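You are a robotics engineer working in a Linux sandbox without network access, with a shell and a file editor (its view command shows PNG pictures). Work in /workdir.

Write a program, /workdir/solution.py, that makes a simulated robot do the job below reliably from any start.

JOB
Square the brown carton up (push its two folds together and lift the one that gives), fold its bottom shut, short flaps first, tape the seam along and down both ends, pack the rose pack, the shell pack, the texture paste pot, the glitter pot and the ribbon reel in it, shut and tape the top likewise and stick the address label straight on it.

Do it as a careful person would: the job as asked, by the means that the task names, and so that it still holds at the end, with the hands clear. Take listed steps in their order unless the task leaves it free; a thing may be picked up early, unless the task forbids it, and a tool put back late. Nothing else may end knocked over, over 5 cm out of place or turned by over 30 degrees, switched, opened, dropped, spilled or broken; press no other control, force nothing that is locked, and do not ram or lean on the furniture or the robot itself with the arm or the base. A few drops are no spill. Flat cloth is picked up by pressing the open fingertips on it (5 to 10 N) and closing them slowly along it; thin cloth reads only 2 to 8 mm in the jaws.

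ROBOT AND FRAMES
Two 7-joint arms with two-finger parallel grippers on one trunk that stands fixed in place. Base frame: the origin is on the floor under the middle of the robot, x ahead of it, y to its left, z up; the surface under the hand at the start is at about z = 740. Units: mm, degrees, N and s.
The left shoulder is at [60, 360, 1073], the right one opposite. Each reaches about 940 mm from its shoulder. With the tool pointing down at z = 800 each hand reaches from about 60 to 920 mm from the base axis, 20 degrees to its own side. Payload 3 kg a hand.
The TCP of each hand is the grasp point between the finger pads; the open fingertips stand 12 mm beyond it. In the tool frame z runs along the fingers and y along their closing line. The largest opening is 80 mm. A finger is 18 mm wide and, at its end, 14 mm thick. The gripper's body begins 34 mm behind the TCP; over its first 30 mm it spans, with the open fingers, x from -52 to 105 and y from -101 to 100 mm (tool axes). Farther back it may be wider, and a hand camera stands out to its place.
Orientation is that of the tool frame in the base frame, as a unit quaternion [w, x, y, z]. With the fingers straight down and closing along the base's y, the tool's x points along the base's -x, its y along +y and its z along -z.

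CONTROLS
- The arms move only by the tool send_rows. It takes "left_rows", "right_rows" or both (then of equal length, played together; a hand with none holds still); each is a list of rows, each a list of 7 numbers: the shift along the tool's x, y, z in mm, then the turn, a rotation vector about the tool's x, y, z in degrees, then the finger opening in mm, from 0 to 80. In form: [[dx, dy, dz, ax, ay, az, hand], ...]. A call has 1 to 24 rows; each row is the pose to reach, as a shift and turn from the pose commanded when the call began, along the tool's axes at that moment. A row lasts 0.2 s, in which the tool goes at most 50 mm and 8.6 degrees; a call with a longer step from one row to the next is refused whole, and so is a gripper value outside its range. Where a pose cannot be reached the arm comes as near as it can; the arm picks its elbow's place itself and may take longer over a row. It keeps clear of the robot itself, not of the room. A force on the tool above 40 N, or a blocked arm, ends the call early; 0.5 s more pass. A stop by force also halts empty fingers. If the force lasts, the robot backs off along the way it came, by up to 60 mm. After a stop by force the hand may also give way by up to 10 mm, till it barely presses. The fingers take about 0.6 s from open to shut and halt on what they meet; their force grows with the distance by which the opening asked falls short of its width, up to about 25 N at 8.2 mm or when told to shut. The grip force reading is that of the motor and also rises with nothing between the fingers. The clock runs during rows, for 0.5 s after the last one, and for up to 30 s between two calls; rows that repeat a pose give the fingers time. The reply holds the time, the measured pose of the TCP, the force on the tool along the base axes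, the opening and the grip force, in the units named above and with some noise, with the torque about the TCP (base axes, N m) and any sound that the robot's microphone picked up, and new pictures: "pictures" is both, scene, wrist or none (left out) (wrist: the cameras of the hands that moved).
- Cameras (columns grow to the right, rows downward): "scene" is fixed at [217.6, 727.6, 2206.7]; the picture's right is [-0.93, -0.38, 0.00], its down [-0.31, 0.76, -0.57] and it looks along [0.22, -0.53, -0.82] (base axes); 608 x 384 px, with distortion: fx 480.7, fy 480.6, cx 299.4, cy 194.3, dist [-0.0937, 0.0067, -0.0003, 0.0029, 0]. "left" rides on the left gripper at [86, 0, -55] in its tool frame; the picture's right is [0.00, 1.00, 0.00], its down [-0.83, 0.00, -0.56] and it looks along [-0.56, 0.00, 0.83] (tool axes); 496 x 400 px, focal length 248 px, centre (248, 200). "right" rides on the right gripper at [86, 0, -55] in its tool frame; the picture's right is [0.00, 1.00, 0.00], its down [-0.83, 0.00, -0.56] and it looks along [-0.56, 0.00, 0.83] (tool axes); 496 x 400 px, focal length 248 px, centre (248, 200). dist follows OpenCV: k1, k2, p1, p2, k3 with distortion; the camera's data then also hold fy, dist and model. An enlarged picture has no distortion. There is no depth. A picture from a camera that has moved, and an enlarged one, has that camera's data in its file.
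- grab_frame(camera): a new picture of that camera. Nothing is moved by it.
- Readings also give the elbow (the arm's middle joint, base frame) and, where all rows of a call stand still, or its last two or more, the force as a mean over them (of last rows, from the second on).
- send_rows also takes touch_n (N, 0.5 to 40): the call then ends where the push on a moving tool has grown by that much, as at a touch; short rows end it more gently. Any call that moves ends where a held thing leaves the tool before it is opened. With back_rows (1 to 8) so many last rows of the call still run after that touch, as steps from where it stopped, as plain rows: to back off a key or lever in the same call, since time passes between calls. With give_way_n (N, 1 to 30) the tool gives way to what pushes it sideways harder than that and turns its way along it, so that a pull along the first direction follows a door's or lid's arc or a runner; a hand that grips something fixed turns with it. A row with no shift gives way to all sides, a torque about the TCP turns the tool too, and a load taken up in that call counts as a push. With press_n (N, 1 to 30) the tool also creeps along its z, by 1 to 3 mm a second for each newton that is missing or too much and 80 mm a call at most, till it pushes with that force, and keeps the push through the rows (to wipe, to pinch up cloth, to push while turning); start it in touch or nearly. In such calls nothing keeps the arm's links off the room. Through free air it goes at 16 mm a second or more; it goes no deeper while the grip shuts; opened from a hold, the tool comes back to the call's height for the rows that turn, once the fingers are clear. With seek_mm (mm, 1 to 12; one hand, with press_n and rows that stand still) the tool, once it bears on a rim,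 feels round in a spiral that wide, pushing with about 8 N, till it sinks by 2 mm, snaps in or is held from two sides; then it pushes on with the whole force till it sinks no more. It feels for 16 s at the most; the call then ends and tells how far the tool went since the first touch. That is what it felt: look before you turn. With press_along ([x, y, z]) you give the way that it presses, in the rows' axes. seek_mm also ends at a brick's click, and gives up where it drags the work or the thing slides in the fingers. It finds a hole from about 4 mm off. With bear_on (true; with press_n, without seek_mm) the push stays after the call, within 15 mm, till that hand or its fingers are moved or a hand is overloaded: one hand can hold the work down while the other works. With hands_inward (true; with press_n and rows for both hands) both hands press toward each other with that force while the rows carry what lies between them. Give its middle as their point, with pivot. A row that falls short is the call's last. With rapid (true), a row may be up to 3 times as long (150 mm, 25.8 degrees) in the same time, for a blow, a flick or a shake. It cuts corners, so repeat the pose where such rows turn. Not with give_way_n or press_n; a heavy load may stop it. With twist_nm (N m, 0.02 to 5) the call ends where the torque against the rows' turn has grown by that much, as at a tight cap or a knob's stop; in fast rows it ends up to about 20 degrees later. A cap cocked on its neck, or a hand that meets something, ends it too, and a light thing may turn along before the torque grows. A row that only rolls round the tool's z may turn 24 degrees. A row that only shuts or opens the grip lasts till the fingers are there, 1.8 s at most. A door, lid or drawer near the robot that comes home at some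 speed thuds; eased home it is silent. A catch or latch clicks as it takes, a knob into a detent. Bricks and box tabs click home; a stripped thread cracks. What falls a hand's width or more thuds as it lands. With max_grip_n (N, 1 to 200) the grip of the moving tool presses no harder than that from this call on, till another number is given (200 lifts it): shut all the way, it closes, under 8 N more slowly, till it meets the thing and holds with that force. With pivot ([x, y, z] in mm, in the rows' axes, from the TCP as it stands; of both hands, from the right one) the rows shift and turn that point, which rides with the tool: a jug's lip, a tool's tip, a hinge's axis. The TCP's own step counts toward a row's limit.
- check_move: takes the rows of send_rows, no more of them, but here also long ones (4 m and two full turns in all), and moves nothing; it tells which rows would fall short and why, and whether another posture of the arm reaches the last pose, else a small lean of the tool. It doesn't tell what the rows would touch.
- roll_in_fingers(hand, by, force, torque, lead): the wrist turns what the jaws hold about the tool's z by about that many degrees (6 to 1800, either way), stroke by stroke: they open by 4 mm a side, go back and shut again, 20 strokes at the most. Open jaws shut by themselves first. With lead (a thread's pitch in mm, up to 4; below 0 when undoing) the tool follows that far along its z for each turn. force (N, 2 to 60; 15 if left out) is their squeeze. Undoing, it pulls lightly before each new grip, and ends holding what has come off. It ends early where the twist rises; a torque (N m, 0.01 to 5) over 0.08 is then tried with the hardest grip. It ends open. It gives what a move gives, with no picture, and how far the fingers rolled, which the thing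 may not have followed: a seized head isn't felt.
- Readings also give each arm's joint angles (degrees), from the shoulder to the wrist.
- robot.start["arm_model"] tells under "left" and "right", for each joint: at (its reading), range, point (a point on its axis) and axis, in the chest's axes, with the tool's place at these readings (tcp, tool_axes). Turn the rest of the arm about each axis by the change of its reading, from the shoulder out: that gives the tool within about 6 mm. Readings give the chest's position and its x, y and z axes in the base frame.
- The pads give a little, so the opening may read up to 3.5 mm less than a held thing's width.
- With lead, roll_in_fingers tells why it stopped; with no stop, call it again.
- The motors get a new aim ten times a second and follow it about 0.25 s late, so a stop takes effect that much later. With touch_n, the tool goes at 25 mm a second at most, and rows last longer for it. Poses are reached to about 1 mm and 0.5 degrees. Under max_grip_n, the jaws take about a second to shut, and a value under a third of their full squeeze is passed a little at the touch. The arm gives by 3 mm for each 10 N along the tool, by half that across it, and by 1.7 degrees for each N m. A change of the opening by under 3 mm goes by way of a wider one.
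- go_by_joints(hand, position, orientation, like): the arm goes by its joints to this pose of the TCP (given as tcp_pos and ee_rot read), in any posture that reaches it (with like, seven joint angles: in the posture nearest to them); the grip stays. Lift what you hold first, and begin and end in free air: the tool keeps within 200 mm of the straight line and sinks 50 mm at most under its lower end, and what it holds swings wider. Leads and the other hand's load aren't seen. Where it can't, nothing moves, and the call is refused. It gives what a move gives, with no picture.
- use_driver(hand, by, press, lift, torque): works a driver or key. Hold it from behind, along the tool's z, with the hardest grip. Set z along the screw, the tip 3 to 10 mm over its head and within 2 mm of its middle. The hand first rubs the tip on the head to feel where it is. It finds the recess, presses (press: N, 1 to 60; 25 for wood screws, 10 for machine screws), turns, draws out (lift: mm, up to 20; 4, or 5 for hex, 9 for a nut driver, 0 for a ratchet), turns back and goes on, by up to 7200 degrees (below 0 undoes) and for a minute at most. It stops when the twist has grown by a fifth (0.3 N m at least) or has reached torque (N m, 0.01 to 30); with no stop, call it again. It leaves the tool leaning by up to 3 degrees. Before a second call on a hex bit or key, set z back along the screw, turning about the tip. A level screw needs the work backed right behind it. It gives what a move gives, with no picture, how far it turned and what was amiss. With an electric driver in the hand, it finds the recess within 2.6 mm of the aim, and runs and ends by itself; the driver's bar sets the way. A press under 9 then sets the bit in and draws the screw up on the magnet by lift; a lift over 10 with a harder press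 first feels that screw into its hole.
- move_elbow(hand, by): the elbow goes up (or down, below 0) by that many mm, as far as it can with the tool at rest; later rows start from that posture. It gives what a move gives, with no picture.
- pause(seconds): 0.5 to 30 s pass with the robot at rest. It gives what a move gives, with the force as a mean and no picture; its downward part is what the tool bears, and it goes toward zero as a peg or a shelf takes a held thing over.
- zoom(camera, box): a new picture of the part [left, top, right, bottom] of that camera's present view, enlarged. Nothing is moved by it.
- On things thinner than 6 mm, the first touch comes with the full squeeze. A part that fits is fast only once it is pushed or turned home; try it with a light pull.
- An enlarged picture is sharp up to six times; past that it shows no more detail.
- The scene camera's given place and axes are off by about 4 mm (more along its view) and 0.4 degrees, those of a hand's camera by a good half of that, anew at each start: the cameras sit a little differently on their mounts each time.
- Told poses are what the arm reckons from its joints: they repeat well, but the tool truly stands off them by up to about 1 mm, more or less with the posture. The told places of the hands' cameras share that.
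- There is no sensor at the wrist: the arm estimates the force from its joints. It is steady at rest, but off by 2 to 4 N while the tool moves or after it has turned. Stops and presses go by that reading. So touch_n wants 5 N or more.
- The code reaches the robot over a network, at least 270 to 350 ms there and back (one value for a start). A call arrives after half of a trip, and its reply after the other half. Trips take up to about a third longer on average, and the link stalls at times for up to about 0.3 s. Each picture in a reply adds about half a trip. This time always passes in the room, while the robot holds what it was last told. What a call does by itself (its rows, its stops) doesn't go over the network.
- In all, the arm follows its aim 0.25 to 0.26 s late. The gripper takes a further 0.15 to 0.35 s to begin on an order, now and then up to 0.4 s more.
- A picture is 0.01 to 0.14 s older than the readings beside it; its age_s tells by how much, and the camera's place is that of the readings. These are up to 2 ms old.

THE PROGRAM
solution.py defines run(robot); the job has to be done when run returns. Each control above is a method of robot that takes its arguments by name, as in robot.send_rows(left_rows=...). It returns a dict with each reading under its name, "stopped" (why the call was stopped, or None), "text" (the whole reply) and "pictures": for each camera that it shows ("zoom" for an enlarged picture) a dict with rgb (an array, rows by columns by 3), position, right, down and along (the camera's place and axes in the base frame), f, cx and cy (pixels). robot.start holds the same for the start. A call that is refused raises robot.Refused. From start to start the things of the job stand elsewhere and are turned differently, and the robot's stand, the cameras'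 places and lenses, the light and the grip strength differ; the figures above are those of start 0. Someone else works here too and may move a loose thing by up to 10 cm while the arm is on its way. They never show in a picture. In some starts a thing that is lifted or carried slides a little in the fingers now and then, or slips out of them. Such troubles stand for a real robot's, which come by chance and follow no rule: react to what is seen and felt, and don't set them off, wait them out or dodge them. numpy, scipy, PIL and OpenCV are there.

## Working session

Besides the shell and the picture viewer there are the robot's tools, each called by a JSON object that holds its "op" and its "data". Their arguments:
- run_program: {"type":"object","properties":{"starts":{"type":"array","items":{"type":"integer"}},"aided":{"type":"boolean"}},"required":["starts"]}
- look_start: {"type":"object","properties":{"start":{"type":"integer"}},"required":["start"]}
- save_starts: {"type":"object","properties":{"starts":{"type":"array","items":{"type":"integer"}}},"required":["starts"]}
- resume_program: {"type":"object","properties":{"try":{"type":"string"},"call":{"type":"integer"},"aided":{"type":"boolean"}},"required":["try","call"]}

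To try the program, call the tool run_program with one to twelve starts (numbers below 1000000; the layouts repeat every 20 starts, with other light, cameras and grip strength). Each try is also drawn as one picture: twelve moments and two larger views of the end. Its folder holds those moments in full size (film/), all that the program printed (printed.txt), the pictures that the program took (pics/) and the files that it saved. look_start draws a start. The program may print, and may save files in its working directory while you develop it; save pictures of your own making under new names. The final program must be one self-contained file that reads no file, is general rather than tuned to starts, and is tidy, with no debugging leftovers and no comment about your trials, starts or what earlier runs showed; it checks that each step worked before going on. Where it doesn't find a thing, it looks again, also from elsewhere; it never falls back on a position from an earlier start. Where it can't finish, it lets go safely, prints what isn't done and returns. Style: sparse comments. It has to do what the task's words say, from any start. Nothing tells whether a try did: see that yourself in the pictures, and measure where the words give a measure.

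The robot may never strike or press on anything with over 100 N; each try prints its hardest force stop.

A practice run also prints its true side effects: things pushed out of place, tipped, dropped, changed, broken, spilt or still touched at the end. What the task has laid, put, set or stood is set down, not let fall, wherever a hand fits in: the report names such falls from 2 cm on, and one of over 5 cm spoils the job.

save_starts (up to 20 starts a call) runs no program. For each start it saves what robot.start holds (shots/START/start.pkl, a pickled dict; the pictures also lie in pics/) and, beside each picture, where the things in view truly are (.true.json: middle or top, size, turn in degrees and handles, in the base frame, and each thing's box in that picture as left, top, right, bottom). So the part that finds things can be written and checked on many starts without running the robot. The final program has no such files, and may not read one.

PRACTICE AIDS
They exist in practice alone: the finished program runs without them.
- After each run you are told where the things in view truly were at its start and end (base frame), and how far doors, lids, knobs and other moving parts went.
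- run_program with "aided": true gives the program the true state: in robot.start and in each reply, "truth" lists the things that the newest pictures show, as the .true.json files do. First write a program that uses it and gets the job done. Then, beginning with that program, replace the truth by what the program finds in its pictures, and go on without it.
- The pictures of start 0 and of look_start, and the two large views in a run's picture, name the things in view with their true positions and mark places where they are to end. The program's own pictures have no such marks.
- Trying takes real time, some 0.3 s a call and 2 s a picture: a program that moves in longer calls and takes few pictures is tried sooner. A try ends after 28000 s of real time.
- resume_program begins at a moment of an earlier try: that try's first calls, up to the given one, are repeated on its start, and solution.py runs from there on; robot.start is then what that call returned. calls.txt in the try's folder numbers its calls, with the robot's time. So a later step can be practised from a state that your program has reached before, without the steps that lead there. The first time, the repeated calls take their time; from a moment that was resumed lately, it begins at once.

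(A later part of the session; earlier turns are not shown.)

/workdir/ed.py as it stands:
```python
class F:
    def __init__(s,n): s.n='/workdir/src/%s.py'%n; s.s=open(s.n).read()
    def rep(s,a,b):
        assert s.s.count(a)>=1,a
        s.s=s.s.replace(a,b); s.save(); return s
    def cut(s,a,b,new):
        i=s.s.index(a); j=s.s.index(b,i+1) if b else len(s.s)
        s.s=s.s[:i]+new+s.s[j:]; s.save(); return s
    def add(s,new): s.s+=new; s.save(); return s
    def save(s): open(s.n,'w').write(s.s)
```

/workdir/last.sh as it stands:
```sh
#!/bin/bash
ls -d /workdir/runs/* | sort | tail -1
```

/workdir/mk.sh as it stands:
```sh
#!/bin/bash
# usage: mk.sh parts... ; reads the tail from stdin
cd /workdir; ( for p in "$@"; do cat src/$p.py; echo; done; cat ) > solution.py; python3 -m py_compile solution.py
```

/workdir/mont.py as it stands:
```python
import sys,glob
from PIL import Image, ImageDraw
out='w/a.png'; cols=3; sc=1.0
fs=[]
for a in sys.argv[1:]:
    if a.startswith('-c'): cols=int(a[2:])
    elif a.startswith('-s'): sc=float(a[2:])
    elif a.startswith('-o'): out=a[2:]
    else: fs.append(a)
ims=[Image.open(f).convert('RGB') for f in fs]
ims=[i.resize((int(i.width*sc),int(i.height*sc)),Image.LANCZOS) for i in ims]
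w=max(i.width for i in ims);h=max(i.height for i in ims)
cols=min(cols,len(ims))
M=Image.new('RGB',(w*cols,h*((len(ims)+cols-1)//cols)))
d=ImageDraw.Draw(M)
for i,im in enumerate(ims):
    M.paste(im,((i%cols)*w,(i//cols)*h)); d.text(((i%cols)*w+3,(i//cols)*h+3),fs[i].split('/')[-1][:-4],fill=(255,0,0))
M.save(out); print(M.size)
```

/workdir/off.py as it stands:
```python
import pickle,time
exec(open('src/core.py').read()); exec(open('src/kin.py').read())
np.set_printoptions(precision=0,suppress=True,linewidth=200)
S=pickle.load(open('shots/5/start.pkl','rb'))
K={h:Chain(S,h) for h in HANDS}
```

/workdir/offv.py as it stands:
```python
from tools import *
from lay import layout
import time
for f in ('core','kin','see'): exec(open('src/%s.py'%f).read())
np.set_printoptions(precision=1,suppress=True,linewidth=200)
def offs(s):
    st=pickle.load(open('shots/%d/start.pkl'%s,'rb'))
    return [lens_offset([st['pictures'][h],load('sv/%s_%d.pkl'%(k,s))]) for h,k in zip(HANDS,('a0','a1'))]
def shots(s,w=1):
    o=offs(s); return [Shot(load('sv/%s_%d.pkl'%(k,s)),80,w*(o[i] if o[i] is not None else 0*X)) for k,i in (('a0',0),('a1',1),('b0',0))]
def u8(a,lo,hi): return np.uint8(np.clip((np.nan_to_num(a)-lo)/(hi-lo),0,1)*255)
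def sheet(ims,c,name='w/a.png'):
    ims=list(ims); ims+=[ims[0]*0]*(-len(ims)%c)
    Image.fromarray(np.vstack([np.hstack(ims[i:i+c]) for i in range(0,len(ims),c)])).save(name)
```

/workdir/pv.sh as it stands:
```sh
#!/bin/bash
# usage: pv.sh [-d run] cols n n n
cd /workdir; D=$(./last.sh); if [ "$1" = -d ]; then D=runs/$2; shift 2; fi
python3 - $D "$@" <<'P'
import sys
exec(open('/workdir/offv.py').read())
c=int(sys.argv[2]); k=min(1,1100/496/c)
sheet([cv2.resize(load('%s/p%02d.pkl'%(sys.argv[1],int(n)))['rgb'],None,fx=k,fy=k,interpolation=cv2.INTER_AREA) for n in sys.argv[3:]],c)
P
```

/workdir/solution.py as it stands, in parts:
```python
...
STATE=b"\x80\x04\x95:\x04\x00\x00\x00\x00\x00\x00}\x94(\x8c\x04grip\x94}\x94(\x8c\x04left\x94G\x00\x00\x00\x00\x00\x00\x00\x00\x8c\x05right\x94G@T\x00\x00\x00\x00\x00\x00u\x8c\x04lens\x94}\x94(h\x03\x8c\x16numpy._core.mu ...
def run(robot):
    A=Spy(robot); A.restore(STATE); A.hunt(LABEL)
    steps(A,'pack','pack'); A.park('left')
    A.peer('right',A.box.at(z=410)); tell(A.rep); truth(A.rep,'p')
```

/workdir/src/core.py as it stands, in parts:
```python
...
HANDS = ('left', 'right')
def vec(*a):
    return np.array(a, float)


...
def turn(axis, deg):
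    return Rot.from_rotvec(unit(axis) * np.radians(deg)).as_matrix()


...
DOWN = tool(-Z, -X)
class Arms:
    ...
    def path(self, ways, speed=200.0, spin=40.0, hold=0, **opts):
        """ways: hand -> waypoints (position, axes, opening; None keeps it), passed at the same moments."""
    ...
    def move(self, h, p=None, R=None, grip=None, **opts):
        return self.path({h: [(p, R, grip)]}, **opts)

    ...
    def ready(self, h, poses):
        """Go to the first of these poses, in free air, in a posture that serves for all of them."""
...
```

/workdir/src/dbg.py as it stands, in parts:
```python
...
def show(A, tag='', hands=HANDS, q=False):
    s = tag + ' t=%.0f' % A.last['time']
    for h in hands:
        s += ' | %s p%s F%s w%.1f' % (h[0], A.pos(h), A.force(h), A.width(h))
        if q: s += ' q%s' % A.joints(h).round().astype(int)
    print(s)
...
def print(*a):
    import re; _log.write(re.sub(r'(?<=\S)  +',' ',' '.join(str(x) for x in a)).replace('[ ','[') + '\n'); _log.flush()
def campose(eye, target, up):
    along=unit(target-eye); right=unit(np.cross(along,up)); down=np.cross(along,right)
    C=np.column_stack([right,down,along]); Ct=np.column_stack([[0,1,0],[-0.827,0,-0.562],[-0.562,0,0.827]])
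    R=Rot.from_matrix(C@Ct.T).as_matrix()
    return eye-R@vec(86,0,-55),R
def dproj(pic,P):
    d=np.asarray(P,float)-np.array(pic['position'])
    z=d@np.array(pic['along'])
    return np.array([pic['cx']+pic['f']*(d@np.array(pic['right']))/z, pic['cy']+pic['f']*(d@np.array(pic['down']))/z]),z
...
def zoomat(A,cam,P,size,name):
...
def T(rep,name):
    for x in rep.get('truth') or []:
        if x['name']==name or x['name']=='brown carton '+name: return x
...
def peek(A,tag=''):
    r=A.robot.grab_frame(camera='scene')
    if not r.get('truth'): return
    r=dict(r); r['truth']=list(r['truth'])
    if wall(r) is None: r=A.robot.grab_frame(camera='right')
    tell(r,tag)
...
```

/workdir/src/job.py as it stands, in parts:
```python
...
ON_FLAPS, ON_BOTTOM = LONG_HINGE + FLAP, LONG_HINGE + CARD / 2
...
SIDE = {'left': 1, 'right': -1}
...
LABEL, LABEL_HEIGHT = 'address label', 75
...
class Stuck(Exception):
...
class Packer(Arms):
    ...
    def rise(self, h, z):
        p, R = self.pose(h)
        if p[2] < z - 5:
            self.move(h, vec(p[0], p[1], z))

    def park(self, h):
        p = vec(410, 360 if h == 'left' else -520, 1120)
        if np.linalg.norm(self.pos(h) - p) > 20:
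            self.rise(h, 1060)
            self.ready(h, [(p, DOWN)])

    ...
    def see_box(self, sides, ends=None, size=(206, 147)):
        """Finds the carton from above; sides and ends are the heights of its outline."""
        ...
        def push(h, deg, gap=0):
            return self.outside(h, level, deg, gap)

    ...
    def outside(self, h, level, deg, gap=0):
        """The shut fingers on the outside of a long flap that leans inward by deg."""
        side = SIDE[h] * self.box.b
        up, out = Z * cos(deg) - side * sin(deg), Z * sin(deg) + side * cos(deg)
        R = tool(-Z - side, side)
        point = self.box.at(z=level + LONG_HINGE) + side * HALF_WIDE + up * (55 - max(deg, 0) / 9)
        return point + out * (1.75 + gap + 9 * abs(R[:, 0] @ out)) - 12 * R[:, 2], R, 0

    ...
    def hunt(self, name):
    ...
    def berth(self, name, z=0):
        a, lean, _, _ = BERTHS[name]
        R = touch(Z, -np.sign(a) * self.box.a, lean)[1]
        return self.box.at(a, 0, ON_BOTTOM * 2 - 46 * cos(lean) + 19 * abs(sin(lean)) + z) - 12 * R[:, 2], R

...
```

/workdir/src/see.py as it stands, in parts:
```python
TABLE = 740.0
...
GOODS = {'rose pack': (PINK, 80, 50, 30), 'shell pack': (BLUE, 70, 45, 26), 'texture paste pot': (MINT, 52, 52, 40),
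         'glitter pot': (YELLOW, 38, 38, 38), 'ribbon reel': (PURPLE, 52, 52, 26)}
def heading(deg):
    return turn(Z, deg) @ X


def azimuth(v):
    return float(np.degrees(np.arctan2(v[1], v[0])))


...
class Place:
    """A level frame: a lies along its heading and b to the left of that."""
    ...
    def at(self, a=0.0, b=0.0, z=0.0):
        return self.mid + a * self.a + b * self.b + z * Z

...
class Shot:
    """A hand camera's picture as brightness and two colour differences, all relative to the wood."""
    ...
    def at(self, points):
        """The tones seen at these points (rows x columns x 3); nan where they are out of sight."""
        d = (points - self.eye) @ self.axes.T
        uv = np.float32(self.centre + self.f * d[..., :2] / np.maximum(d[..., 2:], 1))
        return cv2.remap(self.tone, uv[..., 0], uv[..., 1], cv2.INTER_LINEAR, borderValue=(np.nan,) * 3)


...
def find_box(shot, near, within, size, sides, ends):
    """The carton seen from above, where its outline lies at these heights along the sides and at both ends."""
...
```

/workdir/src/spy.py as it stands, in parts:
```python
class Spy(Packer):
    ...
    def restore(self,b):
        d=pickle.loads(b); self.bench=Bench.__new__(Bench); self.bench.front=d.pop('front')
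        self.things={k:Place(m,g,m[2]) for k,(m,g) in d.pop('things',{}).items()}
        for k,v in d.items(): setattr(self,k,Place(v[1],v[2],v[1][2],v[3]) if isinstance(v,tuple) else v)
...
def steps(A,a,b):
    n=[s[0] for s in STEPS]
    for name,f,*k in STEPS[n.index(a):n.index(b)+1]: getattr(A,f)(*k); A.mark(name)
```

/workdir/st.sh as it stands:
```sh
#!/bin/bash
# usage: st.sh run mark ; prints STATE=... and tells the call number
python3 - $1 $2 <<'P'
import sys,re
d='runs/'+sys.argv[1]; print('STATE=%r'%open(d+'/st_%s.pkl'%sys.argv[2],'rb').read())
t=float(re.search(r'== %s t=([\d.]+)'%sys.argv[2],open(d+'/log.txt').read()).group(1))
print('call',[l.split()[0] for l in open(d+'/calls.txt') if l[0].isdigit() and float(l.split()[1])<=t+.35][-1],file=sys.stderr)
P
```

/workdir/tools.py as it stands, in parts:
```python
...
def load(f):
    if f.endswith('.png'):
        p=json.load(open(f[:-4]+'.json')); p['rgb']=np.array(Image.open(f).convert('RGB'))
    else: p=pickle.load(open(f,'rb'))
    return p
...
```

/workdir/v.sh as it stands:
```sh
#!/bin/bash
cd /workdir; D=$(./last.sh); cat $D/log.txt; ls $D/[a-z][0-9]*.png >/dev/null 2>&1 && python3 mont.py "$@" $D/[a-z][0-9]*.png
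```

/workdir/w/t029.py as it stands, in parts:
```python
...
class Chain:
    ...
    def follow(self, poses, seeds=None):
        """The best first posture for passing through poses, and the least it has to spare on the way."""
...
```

View /workdir/w/a.png

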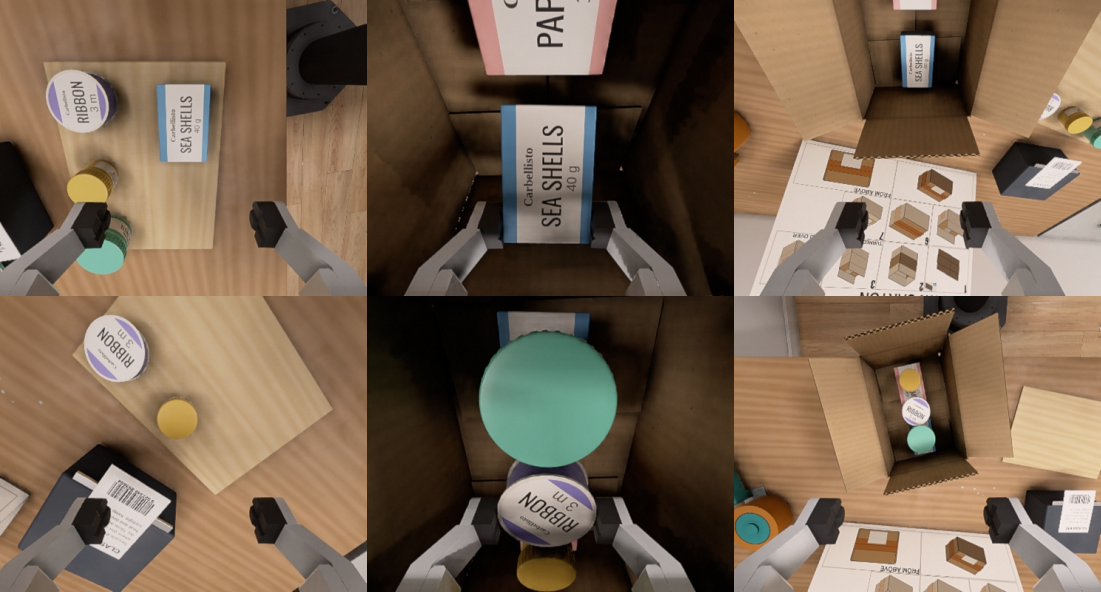

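```bash
cd /workdir && python3 - <<'E'
from ed import F
f=F('see')
f.rep("lean - 90, size[1] - 24, size[0], 22","lean - 90, 122, size[0], 22")
f=F('job')
f.cut("# Where the fingertips go","\n\nclass Stuck",'''# Where the fingertips go along the carton, the hand's lean there, the thing's slant, and the grip's depth and offset.
BERTHS = {'rose pack': (-56, 10, 35, 10, 29), 'shell pack': (52, 7, 42, 8, 27), 'texture paste pot': (55, 10, 0, 12, 0),
          'glitter pot': (-56, 10, 0, 12, 0), 'ribbon reel': (-4, -7, 0, 10, 0)}
''')
f.rep("a, lean, _, _ = BERTHS[name]","a, lean = BERTHS[name][:2]")
f.rep("top, (_, length, width, _), (_, lean, hang, depth) = self.things[name], GOODS[name], BERTHS[name]","top, width, (_, lean, hang, depth, offset) = self.things[name], GOODS[name][2], BERTHS[name]")
f.rep("side * bool(hang) * (length / 2 - 13)","offset * side")
f.rep("""            poses = [(p + 230 * Z, R), (p, R), (p + 230 * Z, R), self.berth(name, 190), self.berth(name)]
""","""            look = turn(Z, azimuth(-R[:, 0])) @ turn(Y, 15) @ DOWN
            poses = [(top.mid + z * Z - 35 * look[:, 0], look) for z in (230, 95)]
            poses += [(p, R), (p + 230 * Z, R), self.berth(name, 190), self.berth(name)]
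""")
f.rep("p, R = poses[1]","p, R = poses[2]")
f.rep("""        look = turn(Z, azimuth(-R[:, 0])) @ turn(Y, 15) @ DOWN
        self.move(h, top.mid + 95 * Z - 35 * look[:, 0], look)
""","""        self.move(h, *poses[1])
""")
f.rep("poses[2:4] +","poses[3:5] +")
f.rep("self.berth(name, -5)","self.berth(name, -8)")
f.add('''
    def raise_flaps(self):
        self.park('left')
        self.see_box(148, (170, 170), (206, 256))
        for h in HANDS[::-1]:
            self.grip[h] = 0
            p, R, _ = self.outside(h, ON_BOTTOM, -52, 25)
            aside = p + SIDE[h] * self.box.b * 25
            self.ready(h, [(aside + 150 * Z, R), (p, R), self.outside(h, ON_BOTTOM, 48)])
            self.path({h: [(aside + 20 * Z,), (p,)]}, speed=120)
        self.path({h: [self.outside(h, ON_BOTTOM, deg) for deg in np.linspace(-52, 47, 10)] for h in HANDS}, speed=50, hold=1)
        show(self); peek(self)
        self.path({h: [self.outside(h, ON_BOTTOM, *w) for w in ((25, 2), (0, 5), (0, 40))] for h in HANDS}, speed=100)
        self.park('left')
        self.see_box(ON_BOTTOM + ON_FLAPS, (ON_BOTTOM + ON_FLAPS - 4,) * 2)
''')
E
python3 - <<'E'
exec(open('/workdir/offv.py').read())
for f in ('037_start0/p01','038_start0/p08','040_start0/p27','040_start0/p26','040_start0/p11'):
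    p=load('runs/'+f+'.pkl'); r=find_box(Shot(p,p['opening'],p['lens'],p['wood']),Place((550,-250),10,740),110,(206,256),148,(170,170)); print(r and (r.mid,r.deg,r.skew))
E
(./st.sh 040_start0 pack; cat <<'E'
def run(robot):
    A=Spy(robot); A.restore(STATE)
    steps(A,'lift','tape2'); A.see_box(105,size=(201,145))
    lab=A.hunt(LABEL); A.park('right')
    for k,e in enumerate((lab.at(-150,90,60),lab.at(-50,150,70))):
        p,R=campose(e+(e-lab.at(-25))*0.5,lab.at(-25),-Z); A.ready('left',[(p+100*Z,R),(p,R)]); A.move('left',p,R); zoomat(A,'left',lab.at(-10),130,'z%d'%k); A.rise('left',1060)
E
) | ./mk.sh core kin see dbg job spy; python3 - <<'E'
exec(open('/workdir/off.py').read()); exec(open('src/see.py').read())
src=open('src/dbg.py').read(); exec(src[src.index('def campose'):src.index('def dproj')])
lab=Place((756,55),-1,815)
for e in (lab.at(-150,90,60),lab.at(-50,150,70)):
  for up in (Z,-Z):
    p,R=campose(e+(e-lab.at(-25))*0.5,lab.at(-25),up); print(p,R[:,2]*100,K['left'].follow([(p+100*Z,R),(p,R)])[1])
E
```

```text
     box score 0.67 edges 0.78 1.62 size 207 255
(array([ 556.4, -266.6,  740. ]), np.float64(11.0), np.float64(2.5))
     box score 0.59 edges 0.75 1.49 size 207 254
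(array([ 557., -267.,  740.]), np.float64(11.0), np.float64(2.5))
     box score 0.67 edges 0.75 1.47 size 206 255
(array([ 556.8, -266. ,  740. ]), np.float64(11.5), np.float64(2.0))
     box score 0.62 edges 0.01 0.25 size 204 255
(array([ 572.7, -335. ,  740. ]), np.float64(11.5), np.float64(0.5))
     box score 0.30 edges 0.10 0.21 size 205 255
None
[604. 150. 833.] [ 78. -58.  22.] 28.2424313027567
[628. 133. 908.] [ 45. -34. -82.] 34.52299488879486
[708. 213. 844.] [ 15. -98.  16.] 32.27829955669772
[712. 180. 917.] [  8. -51. -86.] 36.82511344924441call 297
```

{"op": "resume_program", "data": {"try": "040_start0", "call": 297, "aided": true}}

```text
start 0: the program ran to its end; ended at 890 s after 112 calls; force stops 8, the hardest at 51 N; side effects: none; picture: runs/041_start0/film.png
truly, at the start (base frame, mm): brown carton middle [626.0, -282.0, 742.0], turned -112.0 degrees; rose pack middle [578.0, 126.0, 761.0], turned -101.0 degrees; brown carton inside top [585.0, -265.0, 813.0], turned -112.0 degrees; shell pack middle [556.0, 9.0, 759.0], turned -101.0 degrees; texture paste pot middle [670.0, 129.0, 766.0], turned -101.0 degrees; glitter pot middle [655.0, 51.0, 765.0], turned -101.0 degrees; ribbon reel middle [640.0, -28.0, 759.0], turned -101.0 degrees; address label middle [756.0, 55.0, 815.0], turned -91.0 degrees; order board middle [611.0, 59.0, 743.0], turned -101.0 degrees; brown carton back bottom flap middle [494.0, -379.0, 751.0], turned to 0.0 degrees (shut 90.0, open 0.0); brown carton back wall middle [574.0, -412.0, 751.0], turned to 178.0 degrees (shut 90.0, open 0.0); brown carton front bottom flap middle [546.0, -250.0, 742.0], turned to 0.0 degrees (shut 90.0, open 0.0); brown carton left bottom flap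 middle [561.0, -223.0, 748.0], turned to 0.0 degrees (shut 90.0, open 0.0); brown carton back top flap middle [654.0, -444.0, 751.0], turned to 0.0 degrees (shut 90.0, open 0.0); brown carton left wall middle [637.0, -254.0, 748.0], turned to 2.0 degrees (shut 90.0, open 0.0); label feeder middle [794.0, 54.0, 777.0], turned -91.0 degrees
truly, at the end (base frame, mm): brown carton middle [535.0, -225.0, 792.0], turned 129.0 degrees; texture paste pot middle [621.0, -222.0, 793.0], turned -107.0 degrees; ribbon reel middle [589.0, -181.0, 789.0], turned -2.0 degrees; address label middle [756.0, 55.0, 815.0], turned -91.0 degrees; label feeder middle [794.0, 54.0, 777.0], turned -91.0 degrees; order board middle [611.0, 60.0, 743.0], turned -101.0 degrees; brown carton back top flap middle [637.0, -135.0, 878.0], turned to 12.3 degrees (shut 90.0, open 0.0); brown carton right top flap middle [525.0, -99.0, 875.0], turned to 1.4 degrees (shut 90.0, open 0.0); brown carton front top flap middle [544.0, -217.0, 877.0], turned to 19.5 degrees (shut 90.0, open 0.0); brown carton back wall middle [643.0, -130.0, 792.0], turned to 92.3 degrees (shut 90.0, open 0.0); brown carton right wall middle [524.0, -98.0, 792.0], turned to 87.7 degrees (shut 90.0, open 0.0); brown carton left top flap middle [653.0, -256.0, 875.0], turned to 0.9 degrees (shut 90.0, open 0.0)
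truly, parts that move: brown carton back bottom flap turns from 90 (shut) to 0 (open) degrees: 0 at the start, 0 to 90.1 on the way, 90 at the end; brown carton back wall turns from 90 (shut) to 0 (open) degrees: 178 at the start, 92.3 to 178 on the way, 92.3 at the end; brown carton front bottom flap turns from 90 (shut) to 0 (open) degrees: 0 at the start, 0 to 90.1 on the way, 90 at the end; brown carton left bottom flap turns from 90 (shut) to 0 (open) degrees: 0 at the start, 0 to 89.7 on the way, 89.7 at the end; brown carton back top flap turns from 90 (shut) to 0 (open) degrees: 0 at the start, -81.4 to 60 on the way, 12.3 at the end; brown carton left wall turns from 90 (shut) to 0 (open) degrees: 2 at the start, 2 to 87.7 on the way, 87.7 at the end; brown carton left top flap turns from 90 (shut) to 0 (open) degrees: 0 at the start, -2.6 to 1.8 on the way, 0.9 at the end; brown carton front top flap turns from 90 (shut) to 0 (open) degrees: -51.4 at the start, -82.2 to 61.3 on the way, 19.5 at the end
```

```bash
cd /workdir && ./v.sh; cp w/a.png w/b.png; ./pv.sh 3 2 3 4 5 7 8
```

```text
     box score 0.65 edges 0.71 1.44 size 207 255
     p1 true [557. -265. 792.] az -169 up -1.00 th 88 lb=90 fb=90 kt=-51 ft=-51 ERR [-0.3 -1.7] 0.3 skew 2.0
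 t=666 | l p[548.6 -221. 888.7] F[0.6 3.1 5.1] w0.0 | r p[566.3 -310.6 888.5] F[-1.5 -0.6 2.4] w0.0
      true [558. -266. 792.] az -168 up -1.00 th 88 kb=90 fb=90 kt=45 ft=45 
     box score 1.12 edges 0.01 1.53 size 206 145
     p2 true [558. -266. 792.] az -168 up -1.00 th 88 lb=90 fb=90 kt=6 ft=6 ERR [0.6 -7.9] -0.1 skew 2.5
== lift t=678.9
edge p [673.5 -285.4 921.9] F [-3.0, -1.2, 6.0] M [0.34, -0.32, 0.12] w 0.0 19.6
   note: stopped in row 8 (right hand): the force on the tool passed its limit at 48 N (the readings are from after the stop); the commanded pose is now the measured one
   note: stopped in row 3 (right hand): the force on the tool passed its limit at 45 N (the readings are from after the stop); the commanded pose is now the measured one
     box score 1.01 edges 0.00 0.04 size 206 147
     p3 true [510. -276. 792.] az -169 up -1.00 th 88 lb=90 fb=90 kt=6 ft=6 ERR [15.5 -6.8] 0.5 skew 2.0
edge p [430.2 -339.6 921.4] F [-1.8, -2.7, 8.4] M [0.34, -0.31, 0.11] w 0.0 17.5
   note: stopped in row 7 (right hand): the force on the tool passed its limit at 51 N (the readings are from after the stop); the commanded pose is now the measured one
   note: stopped in row 2 (right hand): the force on the tool passed its limit at 41 N (the readings are from after the stop); the commanded pose is now the measured one
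     box score 0.97 edges 0.02 0.47 size 207 147
     box score 0.79 edges -0.00 0.21 size 208 146
     p5 true [557. -265. 792.] az -169 up -1.00 th 88 lb=90 fb=90 kt=6 ft=6 ERR [17.4 -5.2] 0.1 skew 2.0
pin p [573.8 -236.8 866.9] F [-1.2, 8.4, 34.1] M [0.49, -2.52, 0.71] w 79.6 0.0
      true [557. -265. 792.] az -169 up -1.00 th 88 kb=90 lb=90 fb=90 kt=6 ft=6 
push p [584. -307.6 875.7] F [-4.5, -3.3, 25.9] M [0.5, -1.68, -0.45] w 0.0 19.0
      true [557. -265. 792.] az -169 up -1.00 th 88 kb=90 lb=90 fb=90 kt=6 ft=60 
   note: stopped in row 14 (left hand): the force on the tool passed its limit at 42 N (the readings are from after the stop); the commanded pose is now the measured one
   note: stopped in row 8 (left hand): the force on the tool passed its limit at 49 N (the readings are from after the stop); the commanded pose is now the measured one
held p [502.8 -284.3 891.4] F [3.1, 2.1, 6.2] M [-0.33, 0.08, -0.11] w 62.1 0.2
     box score 0.79 edges 1.03 0.26 size 201 144
     p6 true [545. -245. 792.] az -167 up -1.00 th 88 kb=90 rb=90 fb=90 kt=24 ft=32 ERR [32.6 5.8] 0.3 skew 2.0
== fold2 t=751.1
    roll [130 0 0] [2.9 -0.7 -1.7] 0
    roll [123 0 0] [2.9 -0.3 -1.1] 0
    roll [111. 0. 0.] [4.6 -0.8 -1.1] 0
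    roll [107.5 0. 0. ] [3.7 -0.7 -1.2] 0
    roll [103.5 0. 0. ] [4.2 -0. -1.4] 0
    roll [99.8 0. 0. ] [3.6 -0.5 -1.5] 0
    roll [95.8 48. 0. ] [3.7 -1.3 -1. ] 0
    roll [96 78 30] [3.9 -0.4 -2.5] 0
    roll [96. 49.6 30. ] [3.5 1.9 -0.4] 0
    roll [55. 47.9 30. ] [12.9 2.9 1.9] 0
   note: stopped in row 10 (left hand): the force on the tool passed its limit at 41 N (the readings are from after the stop); the commanded pose is now the measured one
   note: stopped in row 5 (left hand): the force on the tool passed its limit at 49 N (the readings are from after the stop); the commanded pose is now the measured one
    roll [5. 46.8 35. ] [10.7 -5. 8.7] 0
    roll [-45. 47.8 40. ] [8.9 -3.7 10.6] 0
    roll [-98. 49.3 45. ] [-1. 1. -4.2] 0
    roll [-108.5 42.3 55. ] [-0.8 1. -4.5] 0
    roll [-121. 28.8 58. ] [-0.5 1.7 -4.4] 0
    roll [-111. 28.8 58. ] [-1.4 1.2 -4.6] 0
    roll [-108. 18.8 58. ] [-0. 1.9 -5.3] 0
    roll [-105. 8.8 58. ] [-1.3 1.5 -4.8] 0
    roll [-102. -1.2 58. ] [-0.7 2.2 -4.6] 0
    roll [-99. -11.2 58. ] [0.1 1.6 -4.9] 0
    roll [-96. -21.2 58. ] [-1.6 2.2 -4.7] 0
    roll [-95. -21.2 48. ] [-1.4 0.4 -4.7] 0
    roll [-95. -21.2 43. ] [-1. 1.6 -4.2] 0
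    roll [-95. -21.2 39. ] [-0.6 0.7 -4.3] 0
    roll [-95. -21.2 35. ] [-0.4 0.4 -4.3] 0
    roll [-145 130 30] [-0.5 1.7 -4. ] 0
== tape2 t=861.1
     box score 0.65 edges 0.29 0.08 size 201 146
     box score 0.70 edges 1.31 0.04 size 202 154
     p9 true [589. -177. 792.] az 129 up -1.00 th 88 kb=90 lb=90 kt=12 ft=20 ERR [15.4 -13.8] 0.2 skew 2.5
(992, 400)
```

View /workdir/w/a.png

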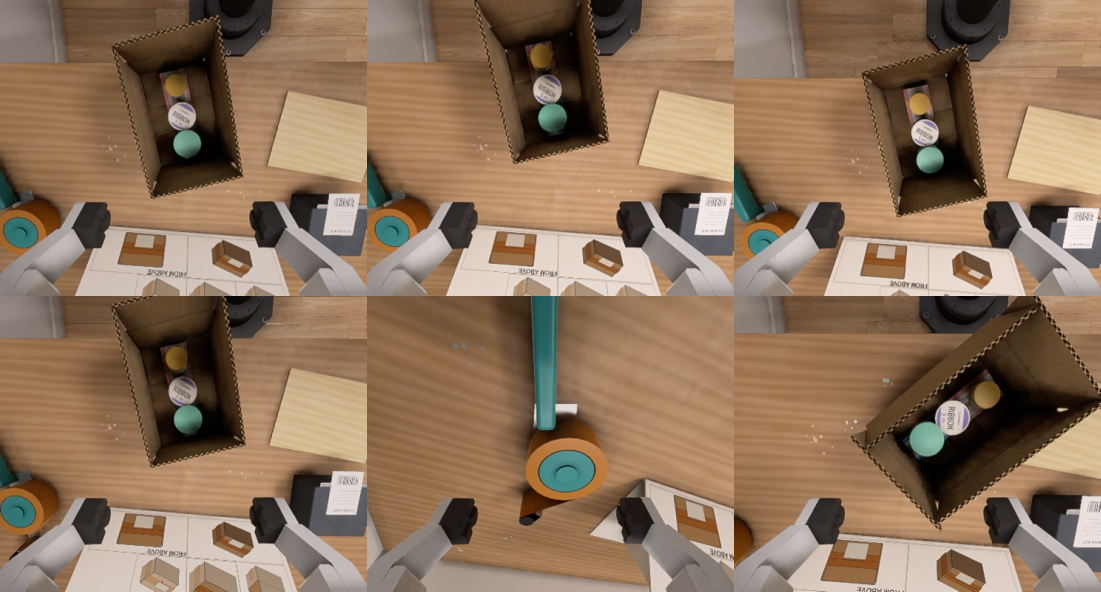

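View /workdir/w/b.png

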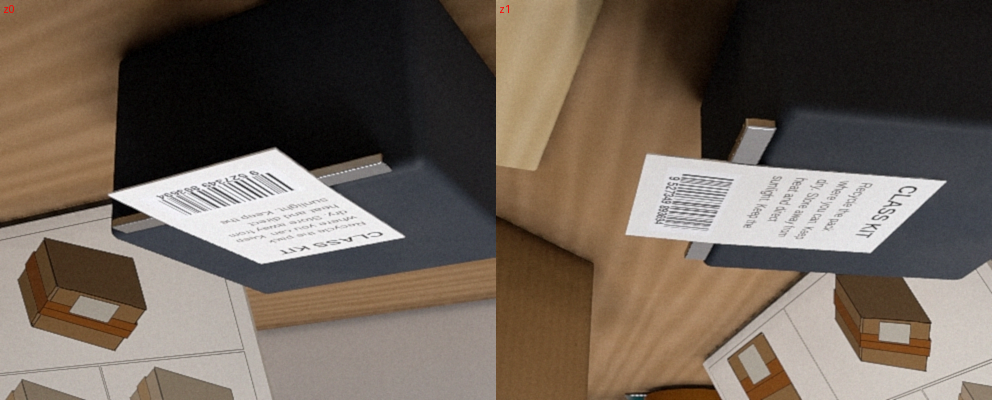

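```bash
cd /workdir && python3 - <<'E'
from ed import F
f=F('see')
f.rep("size[0] - 30, size[1], slack=5)","size[0] - 30, size[1], reach=16, slack=size[2])")
f.rep("""    return Place(mid + shift * heading(lean), lean, TABLE, deg + 90 - lean) if score > 0.3 else None""",
"""    box = Place(mid + shift * heading(lean), lean, TABLE)
    box.skew, box.width = deg + 90 - lean, width
    return box if score > 0.3 and one > 0.3 else None""")
f.rep("def __init__(self, mid, deg, z, skew=0.0):\n        self.mid, self.deg, self.skew = vec(mid[0], mid[1], z), deg, skew","skew = width = 0.0\n\n    def __init__(self, mid, deg, z):\n        self.mid, self.deg = vec(mid[0], mid[1], z), deg")
f=F('spy')
f.rep("setattr(self,k,Place(v[1],v[2],v[1][2],v[3]) if isinstance(v,tuple) else v)","setattr(self,k,Place(v[1],v[2],v[1][2]) if isinstance(v,tuple) else v)\n        self.box.skew=d['box'][3]")
f=F('job')
f.rep("size=(206, 147)","size=(206, 149, 10)").rep("(202, 243)","(202, 243, 4)").rep("(201, 145)","(201, 145, 2)").rep("(170, 147)","(170, 145, 3)").rep("(206, 256)","(206, 256, 8)")
f.rep("""                self.box = Place(box.mid, goal.deg - by, TABLE, box.skew)
""","""                self.box = Place(box.mid, goal.deg - by, TABLE)
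                self.box.skew = box.skew
""")
f.rep("np.linspace(-52, 47, 10)","np.linspace(-52, 35, 10)")
f.rep("[push('right', 0, 8)] + [push('right', deg) for deg in range(0, 90, 12)]","[push('right', deg) for deg in range(-24, 90, 12)]")
f.rep("push('left', 0, 40), push('left', 0, 8)]","push('left', 0, 50), push('left', -22)]")
f.rep("push('left', deg) for deg in range(0, 90, 11)","push('left', deg) for deg in range(-11, 90, 11)")
f=F('core')
f.rep("""            if why:
                return why
""","""            if why and 'limit' in why: raise Stuck(why)
            if why:
                return why
""")
E
(./st.sh 040_start0 pack; cat <<'E'
def run(robot):
    A=Spy(robot); A.restore(STATE)
    steps(A,'lift','tape2'); A.see_box(105,size=(201,145,2))
E
) | ./mk.sh core kin see dbg job spy
```

```text
call 297
```

{"op": "resume_program", "data": {"try": "040_start0", "call": 297, "aided": true}}

```text
start 0: the program crashed; ended at 689 s after 20 calls; force stops 1, the hardest at 45 N; side effects: ck carton left top is still touched; shell pack was let fall 2 cm into its place; picture: runs/042_start0/film.png
truly, at the start (base frame, mm): brown carton middle [626.0, -282.0, 742.0], turned -112.0 degrees; rose pack middle [578.0, 126.0, 761.0], turned -101.0 degrees; brown carton inside top [585.0, -265.0, 813.0], turned -112.0 degrees; shell pack middle [556.0, 9.0, 759.0], turned -101.0 degrees; texture paste pot middle [670.0, 129.0, 766.0], turned -101.0 degrees; glitter pot middle [655.0, 51.0, 765.0], turned -101.0 degrees; ribbon reel middle [640.0, -28.0, 759.0], turned -101.0 degrees; address label middle [756.0, 55.0, 815.0], turned -91.0 degrees; order board middle [611.0, 59.0, 743.0], turned -101.0 degrees; brown carton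 back bottom flap middle [494.0, -379.0, 751.0], turned to 0.0 degrees (shut 90.0, open 0.0); brown carton back wall middle [574.0, -412.0, 751.0], turned to 178.0 degrees (shut 90.0, open 0.0); brown carton front bottom flap middle [546.0, -250.0, 742.0], turned to 0.0 degrees (shut 90.0, open 0.0); brown carton left bottom flap middle [561.0, -223.0, 748.0], turned to 0.0 degrees (shut 90.0, open 0.0); brown carton back top flap middle [654.0, -444.0, 751.0], turned to 0.0 degrees (shut 90.0, open 0.0); brown carton left wall middle [637.0, -254.0, 748.0], turned to 2.0 degrees (shut 90.0, open 0.0); label feeder middle [794.0, 54.0, 777.0], turned -91.0 degrees
truly, at the end (base frame, mm): brown carton middle [530.0, -343.0, 792.0], turned -169.0 degrees; shell pack middle [569.0, -260.0, 760.0], turned -170.0 degrees; texture paste pot middle [568.0, -264.0, 793.0], turned -44.0 degrees; address label middle [756.0, 55.0, 815.0], turned -91.0 degrees; brown carton left top flap middle [616.0, -253.0, 875.0], turned to -3.4 degrees (shut 90.0, open 0.0); brown carton front top flap middle [529.0, -339.0, 879.0], turned to 5.9 degrees (shut 90.0, open 0.0); brown carton left wall middle [614.0, -254.0, 792.0], turned to 87.7 degrees (shut 90.0, open 0.0); brown carton back top flap middle [498.0, -206.0, 879.0], turned to 5.9 degrees (shut 90.0, open 0.0); brown carton left bottom flap middle [579.0, -262.0, 745.0], turned to 89.7 degrees (shut 90.0, open 0.0); brown carton back wall middle [497.0, -203.0, 792.0], turned to 92.3 degrees (shut 90.0, open 0.0); brown carton right top flap middle [414.0, -292.0, 875.0], turned to 0.2 degrees (shut 90.0, open 0.0); brown carton right wall middle [414.0, -292.0, 792.0], turned to 87.7 degrees (shut 90.0, open 0.0); carton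 leaflet middle [939.0, -261.0, 873.0], turned -95.0 degrees; order board middle [611.0, 59.0, 743.0], turned -101.0 degrees; teal tape gun middle [775.0, -635.0, 769.0], turned 17.0 degrees; label feeder middle [794.0, 54.0, 777.0], turned -91.0 degrees
truly, parts that move: brown carton back bottom flap turns from 90 (shut) to 0 (open) degrees: 0 at the start, 0 to 90 on the way, 90 at the end; brown carton back wall turns from 90 (shut) to 0 (open) degrees: 178 at the start, 92.3 to 178 on the way, 92.3 at the end; brown carton front bottom flap turns from 90 (shut) to 0 (open) degrees: 0 at the start, 0 to 90 on the way, 90 at the end; brown carton left bottom flap turns from 90 (shut) to 0 (open) degrees: 0 at the start, 0 to 89.7 on the way, 89.7 at the end; brown carton back top flap turns from 90 (shut) to 0 (open) degrees: 0 at the start, -51.1 to 36.1 on the way, 5.9 at the end; brown carton left wall turns from 90 (shut) to 0 (open) degrees: 2 at the start, 2 to 87.7 on the way, 87.7 at the end; brown carton right top flap turns from 90 (shut) to 0 (open) degrees: 0.2 at the start, 0.2 to 0.2 on the way, 0.2 at the end; brown carton left top flap turns from 90 (shut) to 0 (open) degrees: 0 at the start, -3.5 to 0 on the way, -3.4 at the end
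Traceback (most recent call last):
  File "solution.py", line 1138, in run
    steps(A,'lift','tape2'); A.see_box(105,size=(201,145,2))
    ~~~~~^^^^^^^^^^^^^^^^^^
  File "solution.py", line 1133, in steps
    for name,f,*k in STEPS[n.index(a):n.index(b)+1]: getattr(A,f)(*k); A.mark(name)
                                                     ~~~~~~~~~~~~^^^^
  File "solution.py", line 871, in fold
    self.path({'right': [edge(deg, z) for deg, z in ((8, -4.5), (16, -4), (30, -2), (45, -1.5), (60, -1), (75, -1), (90, -1), (108, -1))]}, speed=50, hold=1)
    ~~~~~~~~~^^^^^^^^^^^^^^^^^^^^^^^^^^^^^^^^^^^^^^^^^^^^^^^^^^^^^^^^^^^^^^^^^^^^^^^^^^^^^^^^^^^^^^^^^^^^^^^^^^^^^^^^^^^^^^^^^^^^^^^^^^^^^^^^^^^^^^^^^^^^^^^^
  File "solution.py", line 110, in path
    return self.play(tracks, **opts)
           ~~~~~~~~~^^^^^^^^^^^^^^^^
  File "solution.py", line 84, in play
    if why and 'limit' in why: raise Stuck(why)
                               ^^^^^^^^^^^^^^^^
<run_path>.Stuck: stopped in row 8 (right hand): the force on the tool passed its limit at 45 N (the readings are from after the stop); the commanded pose is now the measured one
```

```bash
cd /workdir && ./v.sh; cat > end.sh <<'E'
#!/bin/bash
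cd /workdir; python3 -c "
from PIL import Image
Image.open('${1:-$(./last.sh)}/film.png').crop((0,600,1280,1000)).save('w/a.png')"
E
chmod +x end.sh; ./end.sh
```

```text
     box score 0.64 edges 0.76 1.39 size 207 255
     p1 true [557. -265. 792.] az -169 up -1.00 th 88 lb=90 kt=-51 ft=-51 ERR [-0.3 -1.7] 0.3 skew 2.0
 t=665 | l p[546.8 -212.5 895.6] F[1.1 3.9 0.4] w0.0 | r p[567.3 -319.3 895.9] F[-0.9 -1.7 -0.2] w0.0
      true [556. -263. 792.] az -169 up -1.00 th 88 kb=90 fb=90 kt=36 ft=33 
     box score 1.04 edges 1.55 1.45 size 206 132
     p2 true [556. -263. 792.] az -169 up -1.00 th 88 lb=90 fb=90 kt=6 ft=6 ERR [-0.9 -1.8] 0.1 skew 2.0
== lift t=678.7
edge p [668.1 -276.7 921.9] F [-2.5, -1.1, 8.3] M [0.3, -0.34, 0.15] w 0.0 17.5
   note: stopped in row 8 (right hand): the force on the tool passed its limit at 45 N (the readings are from after the stop); the commanded pose is now the measured one
```

View /workdir/w/a.png

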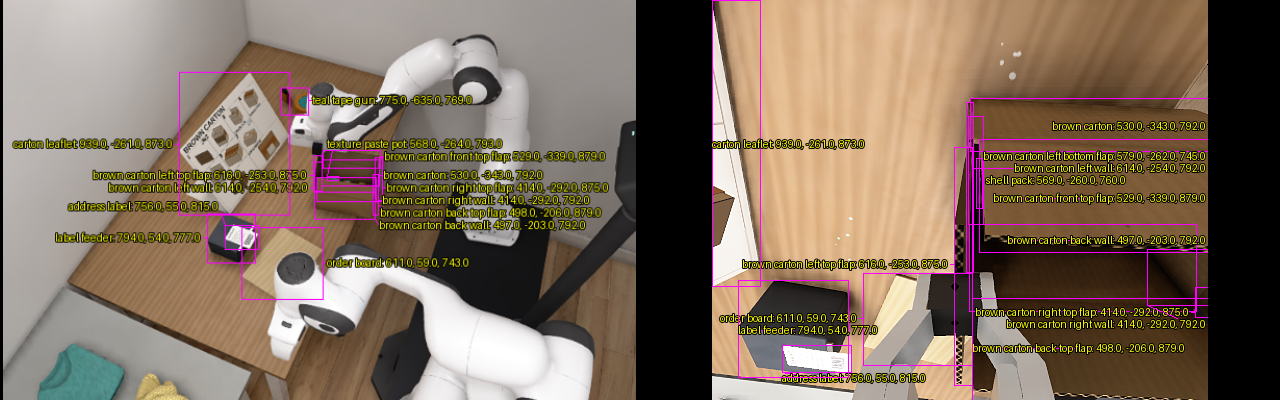

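```bash
cd /workdir && python3 - <<'E'
from ed import F
f=F('job')
f.cut("        self.path({h: [self.outside(h, ON_BOTTOM, deg) for deg in np.linspace(-52, 35","        self.park('left')\n        self.see_box(ON_BOTTOM + ON_FLAPS",'''        for top in (0,8,14,20,26):
            self.path({h: [self.outside(h, ON_BOTTOM, deg) for deg in np.linspace(-52, top, 7)] for h in HANDS}, speed=50, hold=1)
            show(self); peek(self)
            self.path({h: [self.outside(h, ON_BOTTOM, *w) for w in ((-20, 2), (-50, 5))] for h in HANDS}, speed=100); peek(self)
            if T(self.robot.grab_frame(camera='scene'),'front top flap')['now']>-14: break
        self.path({h: [self.outside(h, ON_BOTTOM, -20, 40)] for h in HANDS})
''')
f.rep("size=(206, 149, 10)","size=(206, 160, 14)")
E
(./st.sh 040_start0 pack; cat <<'E'
def run(robot):
    A=Spy(robot); A.restore(STATE)
    steps(A,'lift','tape2'); A.see_box(105,size=(201,145,2))
E
) | ./mk.sh core kin see dbg job spy
```

```text
call 297
```

{"op": "resume_program", "data": {"try": "040_start0", "call": 297, "aided": true}}

```text
start 0: the program crashed; ended at 712 s after 36 calls; force stops 1, the hardest at 54 N; side effects: ck carton back top is still touched; shell pack was let fall 2 cm into its place; picture: runs/043_start0/film.png
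truly, at the start (base frame, mm): brown carton middle [626.0, -282.0, 742.0], turned -112.0 degrees; rose pack middle [578.0, 126.0, 761.0], turned -101.0 degrees; brown carton inside top [585.0, -265.0, 813.0], turned -112.0 degrees; shell pack middle [556.0, 9.0, 759.0], turned -101.0 degrees; texture paste pot middle [670.0, 129.0, 766.0], turned -101.0 degrees; glitter pot middle [655.0, 51.0, 765.0], turned -101.0 degrees; ribbon reel middle [640.0, -28.0, 759.0], turned -101.0 degrees; address label middle [756.0, 55.0, 815.0], turned -91.0 degrees; order board middle [611.0, 59.0, 743.0], turned -101.0 degrees; brown carton back bottom flap middle [494.0, -379.0, 751.0], turned to 0.0 degrees (shut 90.0, open 0.0); brown carton back wall middle [574.0, -412.0, 751.0], turned to 178.0 degrees (shut 90.0, open 0.0); brown carton front bottom flap middle [546.0, -250.0, 742.0], turned to 0.0 degrees (shut 90.0, open 0.0); brown carton left bottom flap middle [561.0, -223.0, 748.0], turned to 0.0 degrees (shut 90.0, open 0.0); brown carton back top flap middle [654.0, -444.0, 751.0], turned to 0.0 degrees (shut 90.0, open 0.0); brown carton left wall middle [637.0, -254.0, 748.0], turned to 2.0 degrees (shut 90.0, open 0.0); label feeder middle [794.0, 54.0, 777.0], turned -91.0 degrees
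truly, at the end (base frame, mm): brown carton middle [590.0, -360.0, 792.0], turned -167.0 degrees; rose pack middle [525.0, -303.0, 762.0], turned -167.0 degrees; brown carton inside top [574.0, -290.0, 748.0], turned -167.0 degrees; shell pack middle [625.0, -277.0, 760.0], turned -167.0 degrees; texture paste pot middle [624.0, -281.0, 793.0], turned -42.0 degrees; glitter pot middle [519.0, -305.0, 796.0], turned 56.0 degrees; ribbon reel middle [572.0, -291.0, 789.0], turned 62.0 degrees; address label middle [756.0, 55.0, 815.0], turned -91.0 degrees; brown carton back top flap middle [553.0, -222.0, 879.0], turned to 1.6 degrees (shut 90.0, open 0.0); brown carton right top flap middle [472.0, -313.0, 875.0], turned to 0.2 degrees (shut 90.0, open 0.0); brown carton back wall middle [553.0, -221.0, 792.0], turned to 92.4 degrees (shut 90.0, open 0.0); brown carton right wall middle [472.0, -313.0, 792.0], turned to 87.6 degrees (shut 90.0, open 0.0); brown carton left top flap middle [641.0, -276.0, 858.0], turned to 57.2 degrees (shut 90.0, open 0.0); brown carton front top flap middle [591.0, -367.0, 878.0], turned to -11.8 degrees (shut 90.0, open 0.0); brown carton back bottom flap middle [561.0, -256.0, 742.0], turned to 90.0 degrees (shut 90.0, open 0.0); brown carton right bottom flap middle [506.0, -304.0, 745.0], turned to 89.7 degrees (shut 90.0, open 0.0)
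truly, parts that move: brown carton back bottom flap turns from 90 (shut) to 0 (open) degrees: 0 at the start, 0 to 90 on the way, 90 at the end; brown carton back wall turns from 90 (shut) to 0 (open) degrees: 178 at the start, 92.3 to 178 on the way, 92.4 at the end; brown carton front bottom flap turns from 90 (shut) to 0 (open) degrees: 0 at the start, 0 to 90 on the way, 90 at the end; brown carton left bottom flap turns from 90 (shut) to 0 (open) degrees: 0 at the start, 0 to 89.7 on the way, 89.7 at the end; brown carton back top flap turns from 90 (shut) to 0 (open) degrees: 0 at the start, -51.1 to 8.9 on the way, 1.6 at the end; brown carton left wall turns from 90 (shut) to 0 (open) degrees: 2 at the start, 2 to 87.7 on the way, 87.6 at the end; brown carton right top flap turns from 90 (shut) to 0 (open) degrees: 0.2 at the start, 0.2 to 0.2 on the way, 0.2 at the end; brown carton left top flap turns from 90 (shut) to 0 (open) degrees: 0 at the start, -0.2 to 110.5 on the way, 57.2 at the end
Traceback (most recent call last):
  File "solution.py", line 1141, in run
    steps(A,'lift','tape2'); A.see_box(105,size=(201,145,2))
    ~~~~~^^^^^^^^^^^^^^^^^^
  File "solution.py", line 1136, in steps
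    for name,f,*k in STEPS[n.index(a):n.index(b)+1]: getattr(A,f)(*k); A.mark(name)
                                                     ~~~~~~~~~~~~^^^^
  File "solution.py", line 871, in fold
    self.path({'right': [edge(deg, z) for deg, z in ((8, -4.5), (16, -4), (30, -2), (45, -1.5), (60, -1), (75, -1), (90, -1), (108, -1))]}, speed=50, hold=1)
    ~~~~~~~~~^^^^^^^^^^^^^^^^^^^^^^^^^^^^^^^^^^^^^^^^^^^^^^^^^^^^^^^^^^^^^^^^^^^^^^^^^^^^^^^^^^^^^^^^^^^^^^^^^^^^^^^^^^^^^^^^^^^^^^^^^^^^^^^^^^^^^^^^^^^^^^^^
  File "solution.py", line 110, in path
    return self.play(tracks, **opts)
           ~~~~~~~~~^^^^^^^^^^^^^^^^
  File "solution.py", line 84, in play
    if why and 'limit' in why: raise Stuck(why)
                               ^^^^^^^^^^^^^^^^
<run_path>.Stuck: stopped in row 8 (right hand): the force on the tool passed its limit at 54 N (the readings are from after the stop); the commanded pose is now the measured one
```

```bash
cd /workdir && ./v.sh; ./end.sh
```

```text
     box score 0.64 edges 0.76 1.39 size 207 255
     p1 true [557. -265. 792.] az -169 up -1.00 th 88 lb=90 kt=-51 ft=-51 ERR [-0.3 -1.7] 0.3 skew 2.0
 t=663 | l p[539.7 -178.6 906.4] F[1.9 2.6 0.1] w0.0 | r p[574.5 -353.2 906.6] F[-0.6 -0.3 -1.6] w0.0
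      true [558. -265. 792.] az -169 up -1.00 th 88 kb=90 fb=90 
      true [558. -265. 792.] az -169 up -1.00 th 88 kb=90 fb=90 kt=-18 ft=-19 
 t=670 | l p[541.4 -187. 905.5] F[2.9 3.1 -0.1] w0.0 | r p[572.5 -344.4 906.3] F[0.2 -1.9 -3.1] w0.0
      true [557. -265. 792.] az -169 up -1.00 th 88 kb=90 fb=90 kt=9 ft=7 
      true [557. -265. 792.] az -169 up -1.00 th 88 kb=90 fb=90 kt=-10 ft=-12 
     box score 0.90 edges 1.53 1.39 size 206 172
     p2 true [557. -265. 792.] az -169 up -1.00 th 88 lb=90 fb=90 kt=-10 ft=-12 ERR [-0.3 -2.7] 0.4 skew 2.0
== lift t=684.8
edge p [670. -279.4 922. ] F [-3.5, -1.2, 6.3] M [0.39, -0.45, 0.2] w 0.0 18.1
     box score 0.84 edges 0.98 1.42 size 203 180
     p3 true [558. -265. 792.] az -169 up -1.00 th 88 lb=90 fb=90 kt=-10 lt=57 ft=-12 ERR [-9.2 -17.4] -87.5 skew -2.0
edge p [489. -185.1 922.2] F [-4.7, 0.0, 14.7] M [-0.03, 0.22, 0.05] w 0.0 17.3
   note: stopped in row 8 (right hand): the force on the tool passed its limit at 54 N (the readings are from after the stop); the commanded pose is now the measured one
```

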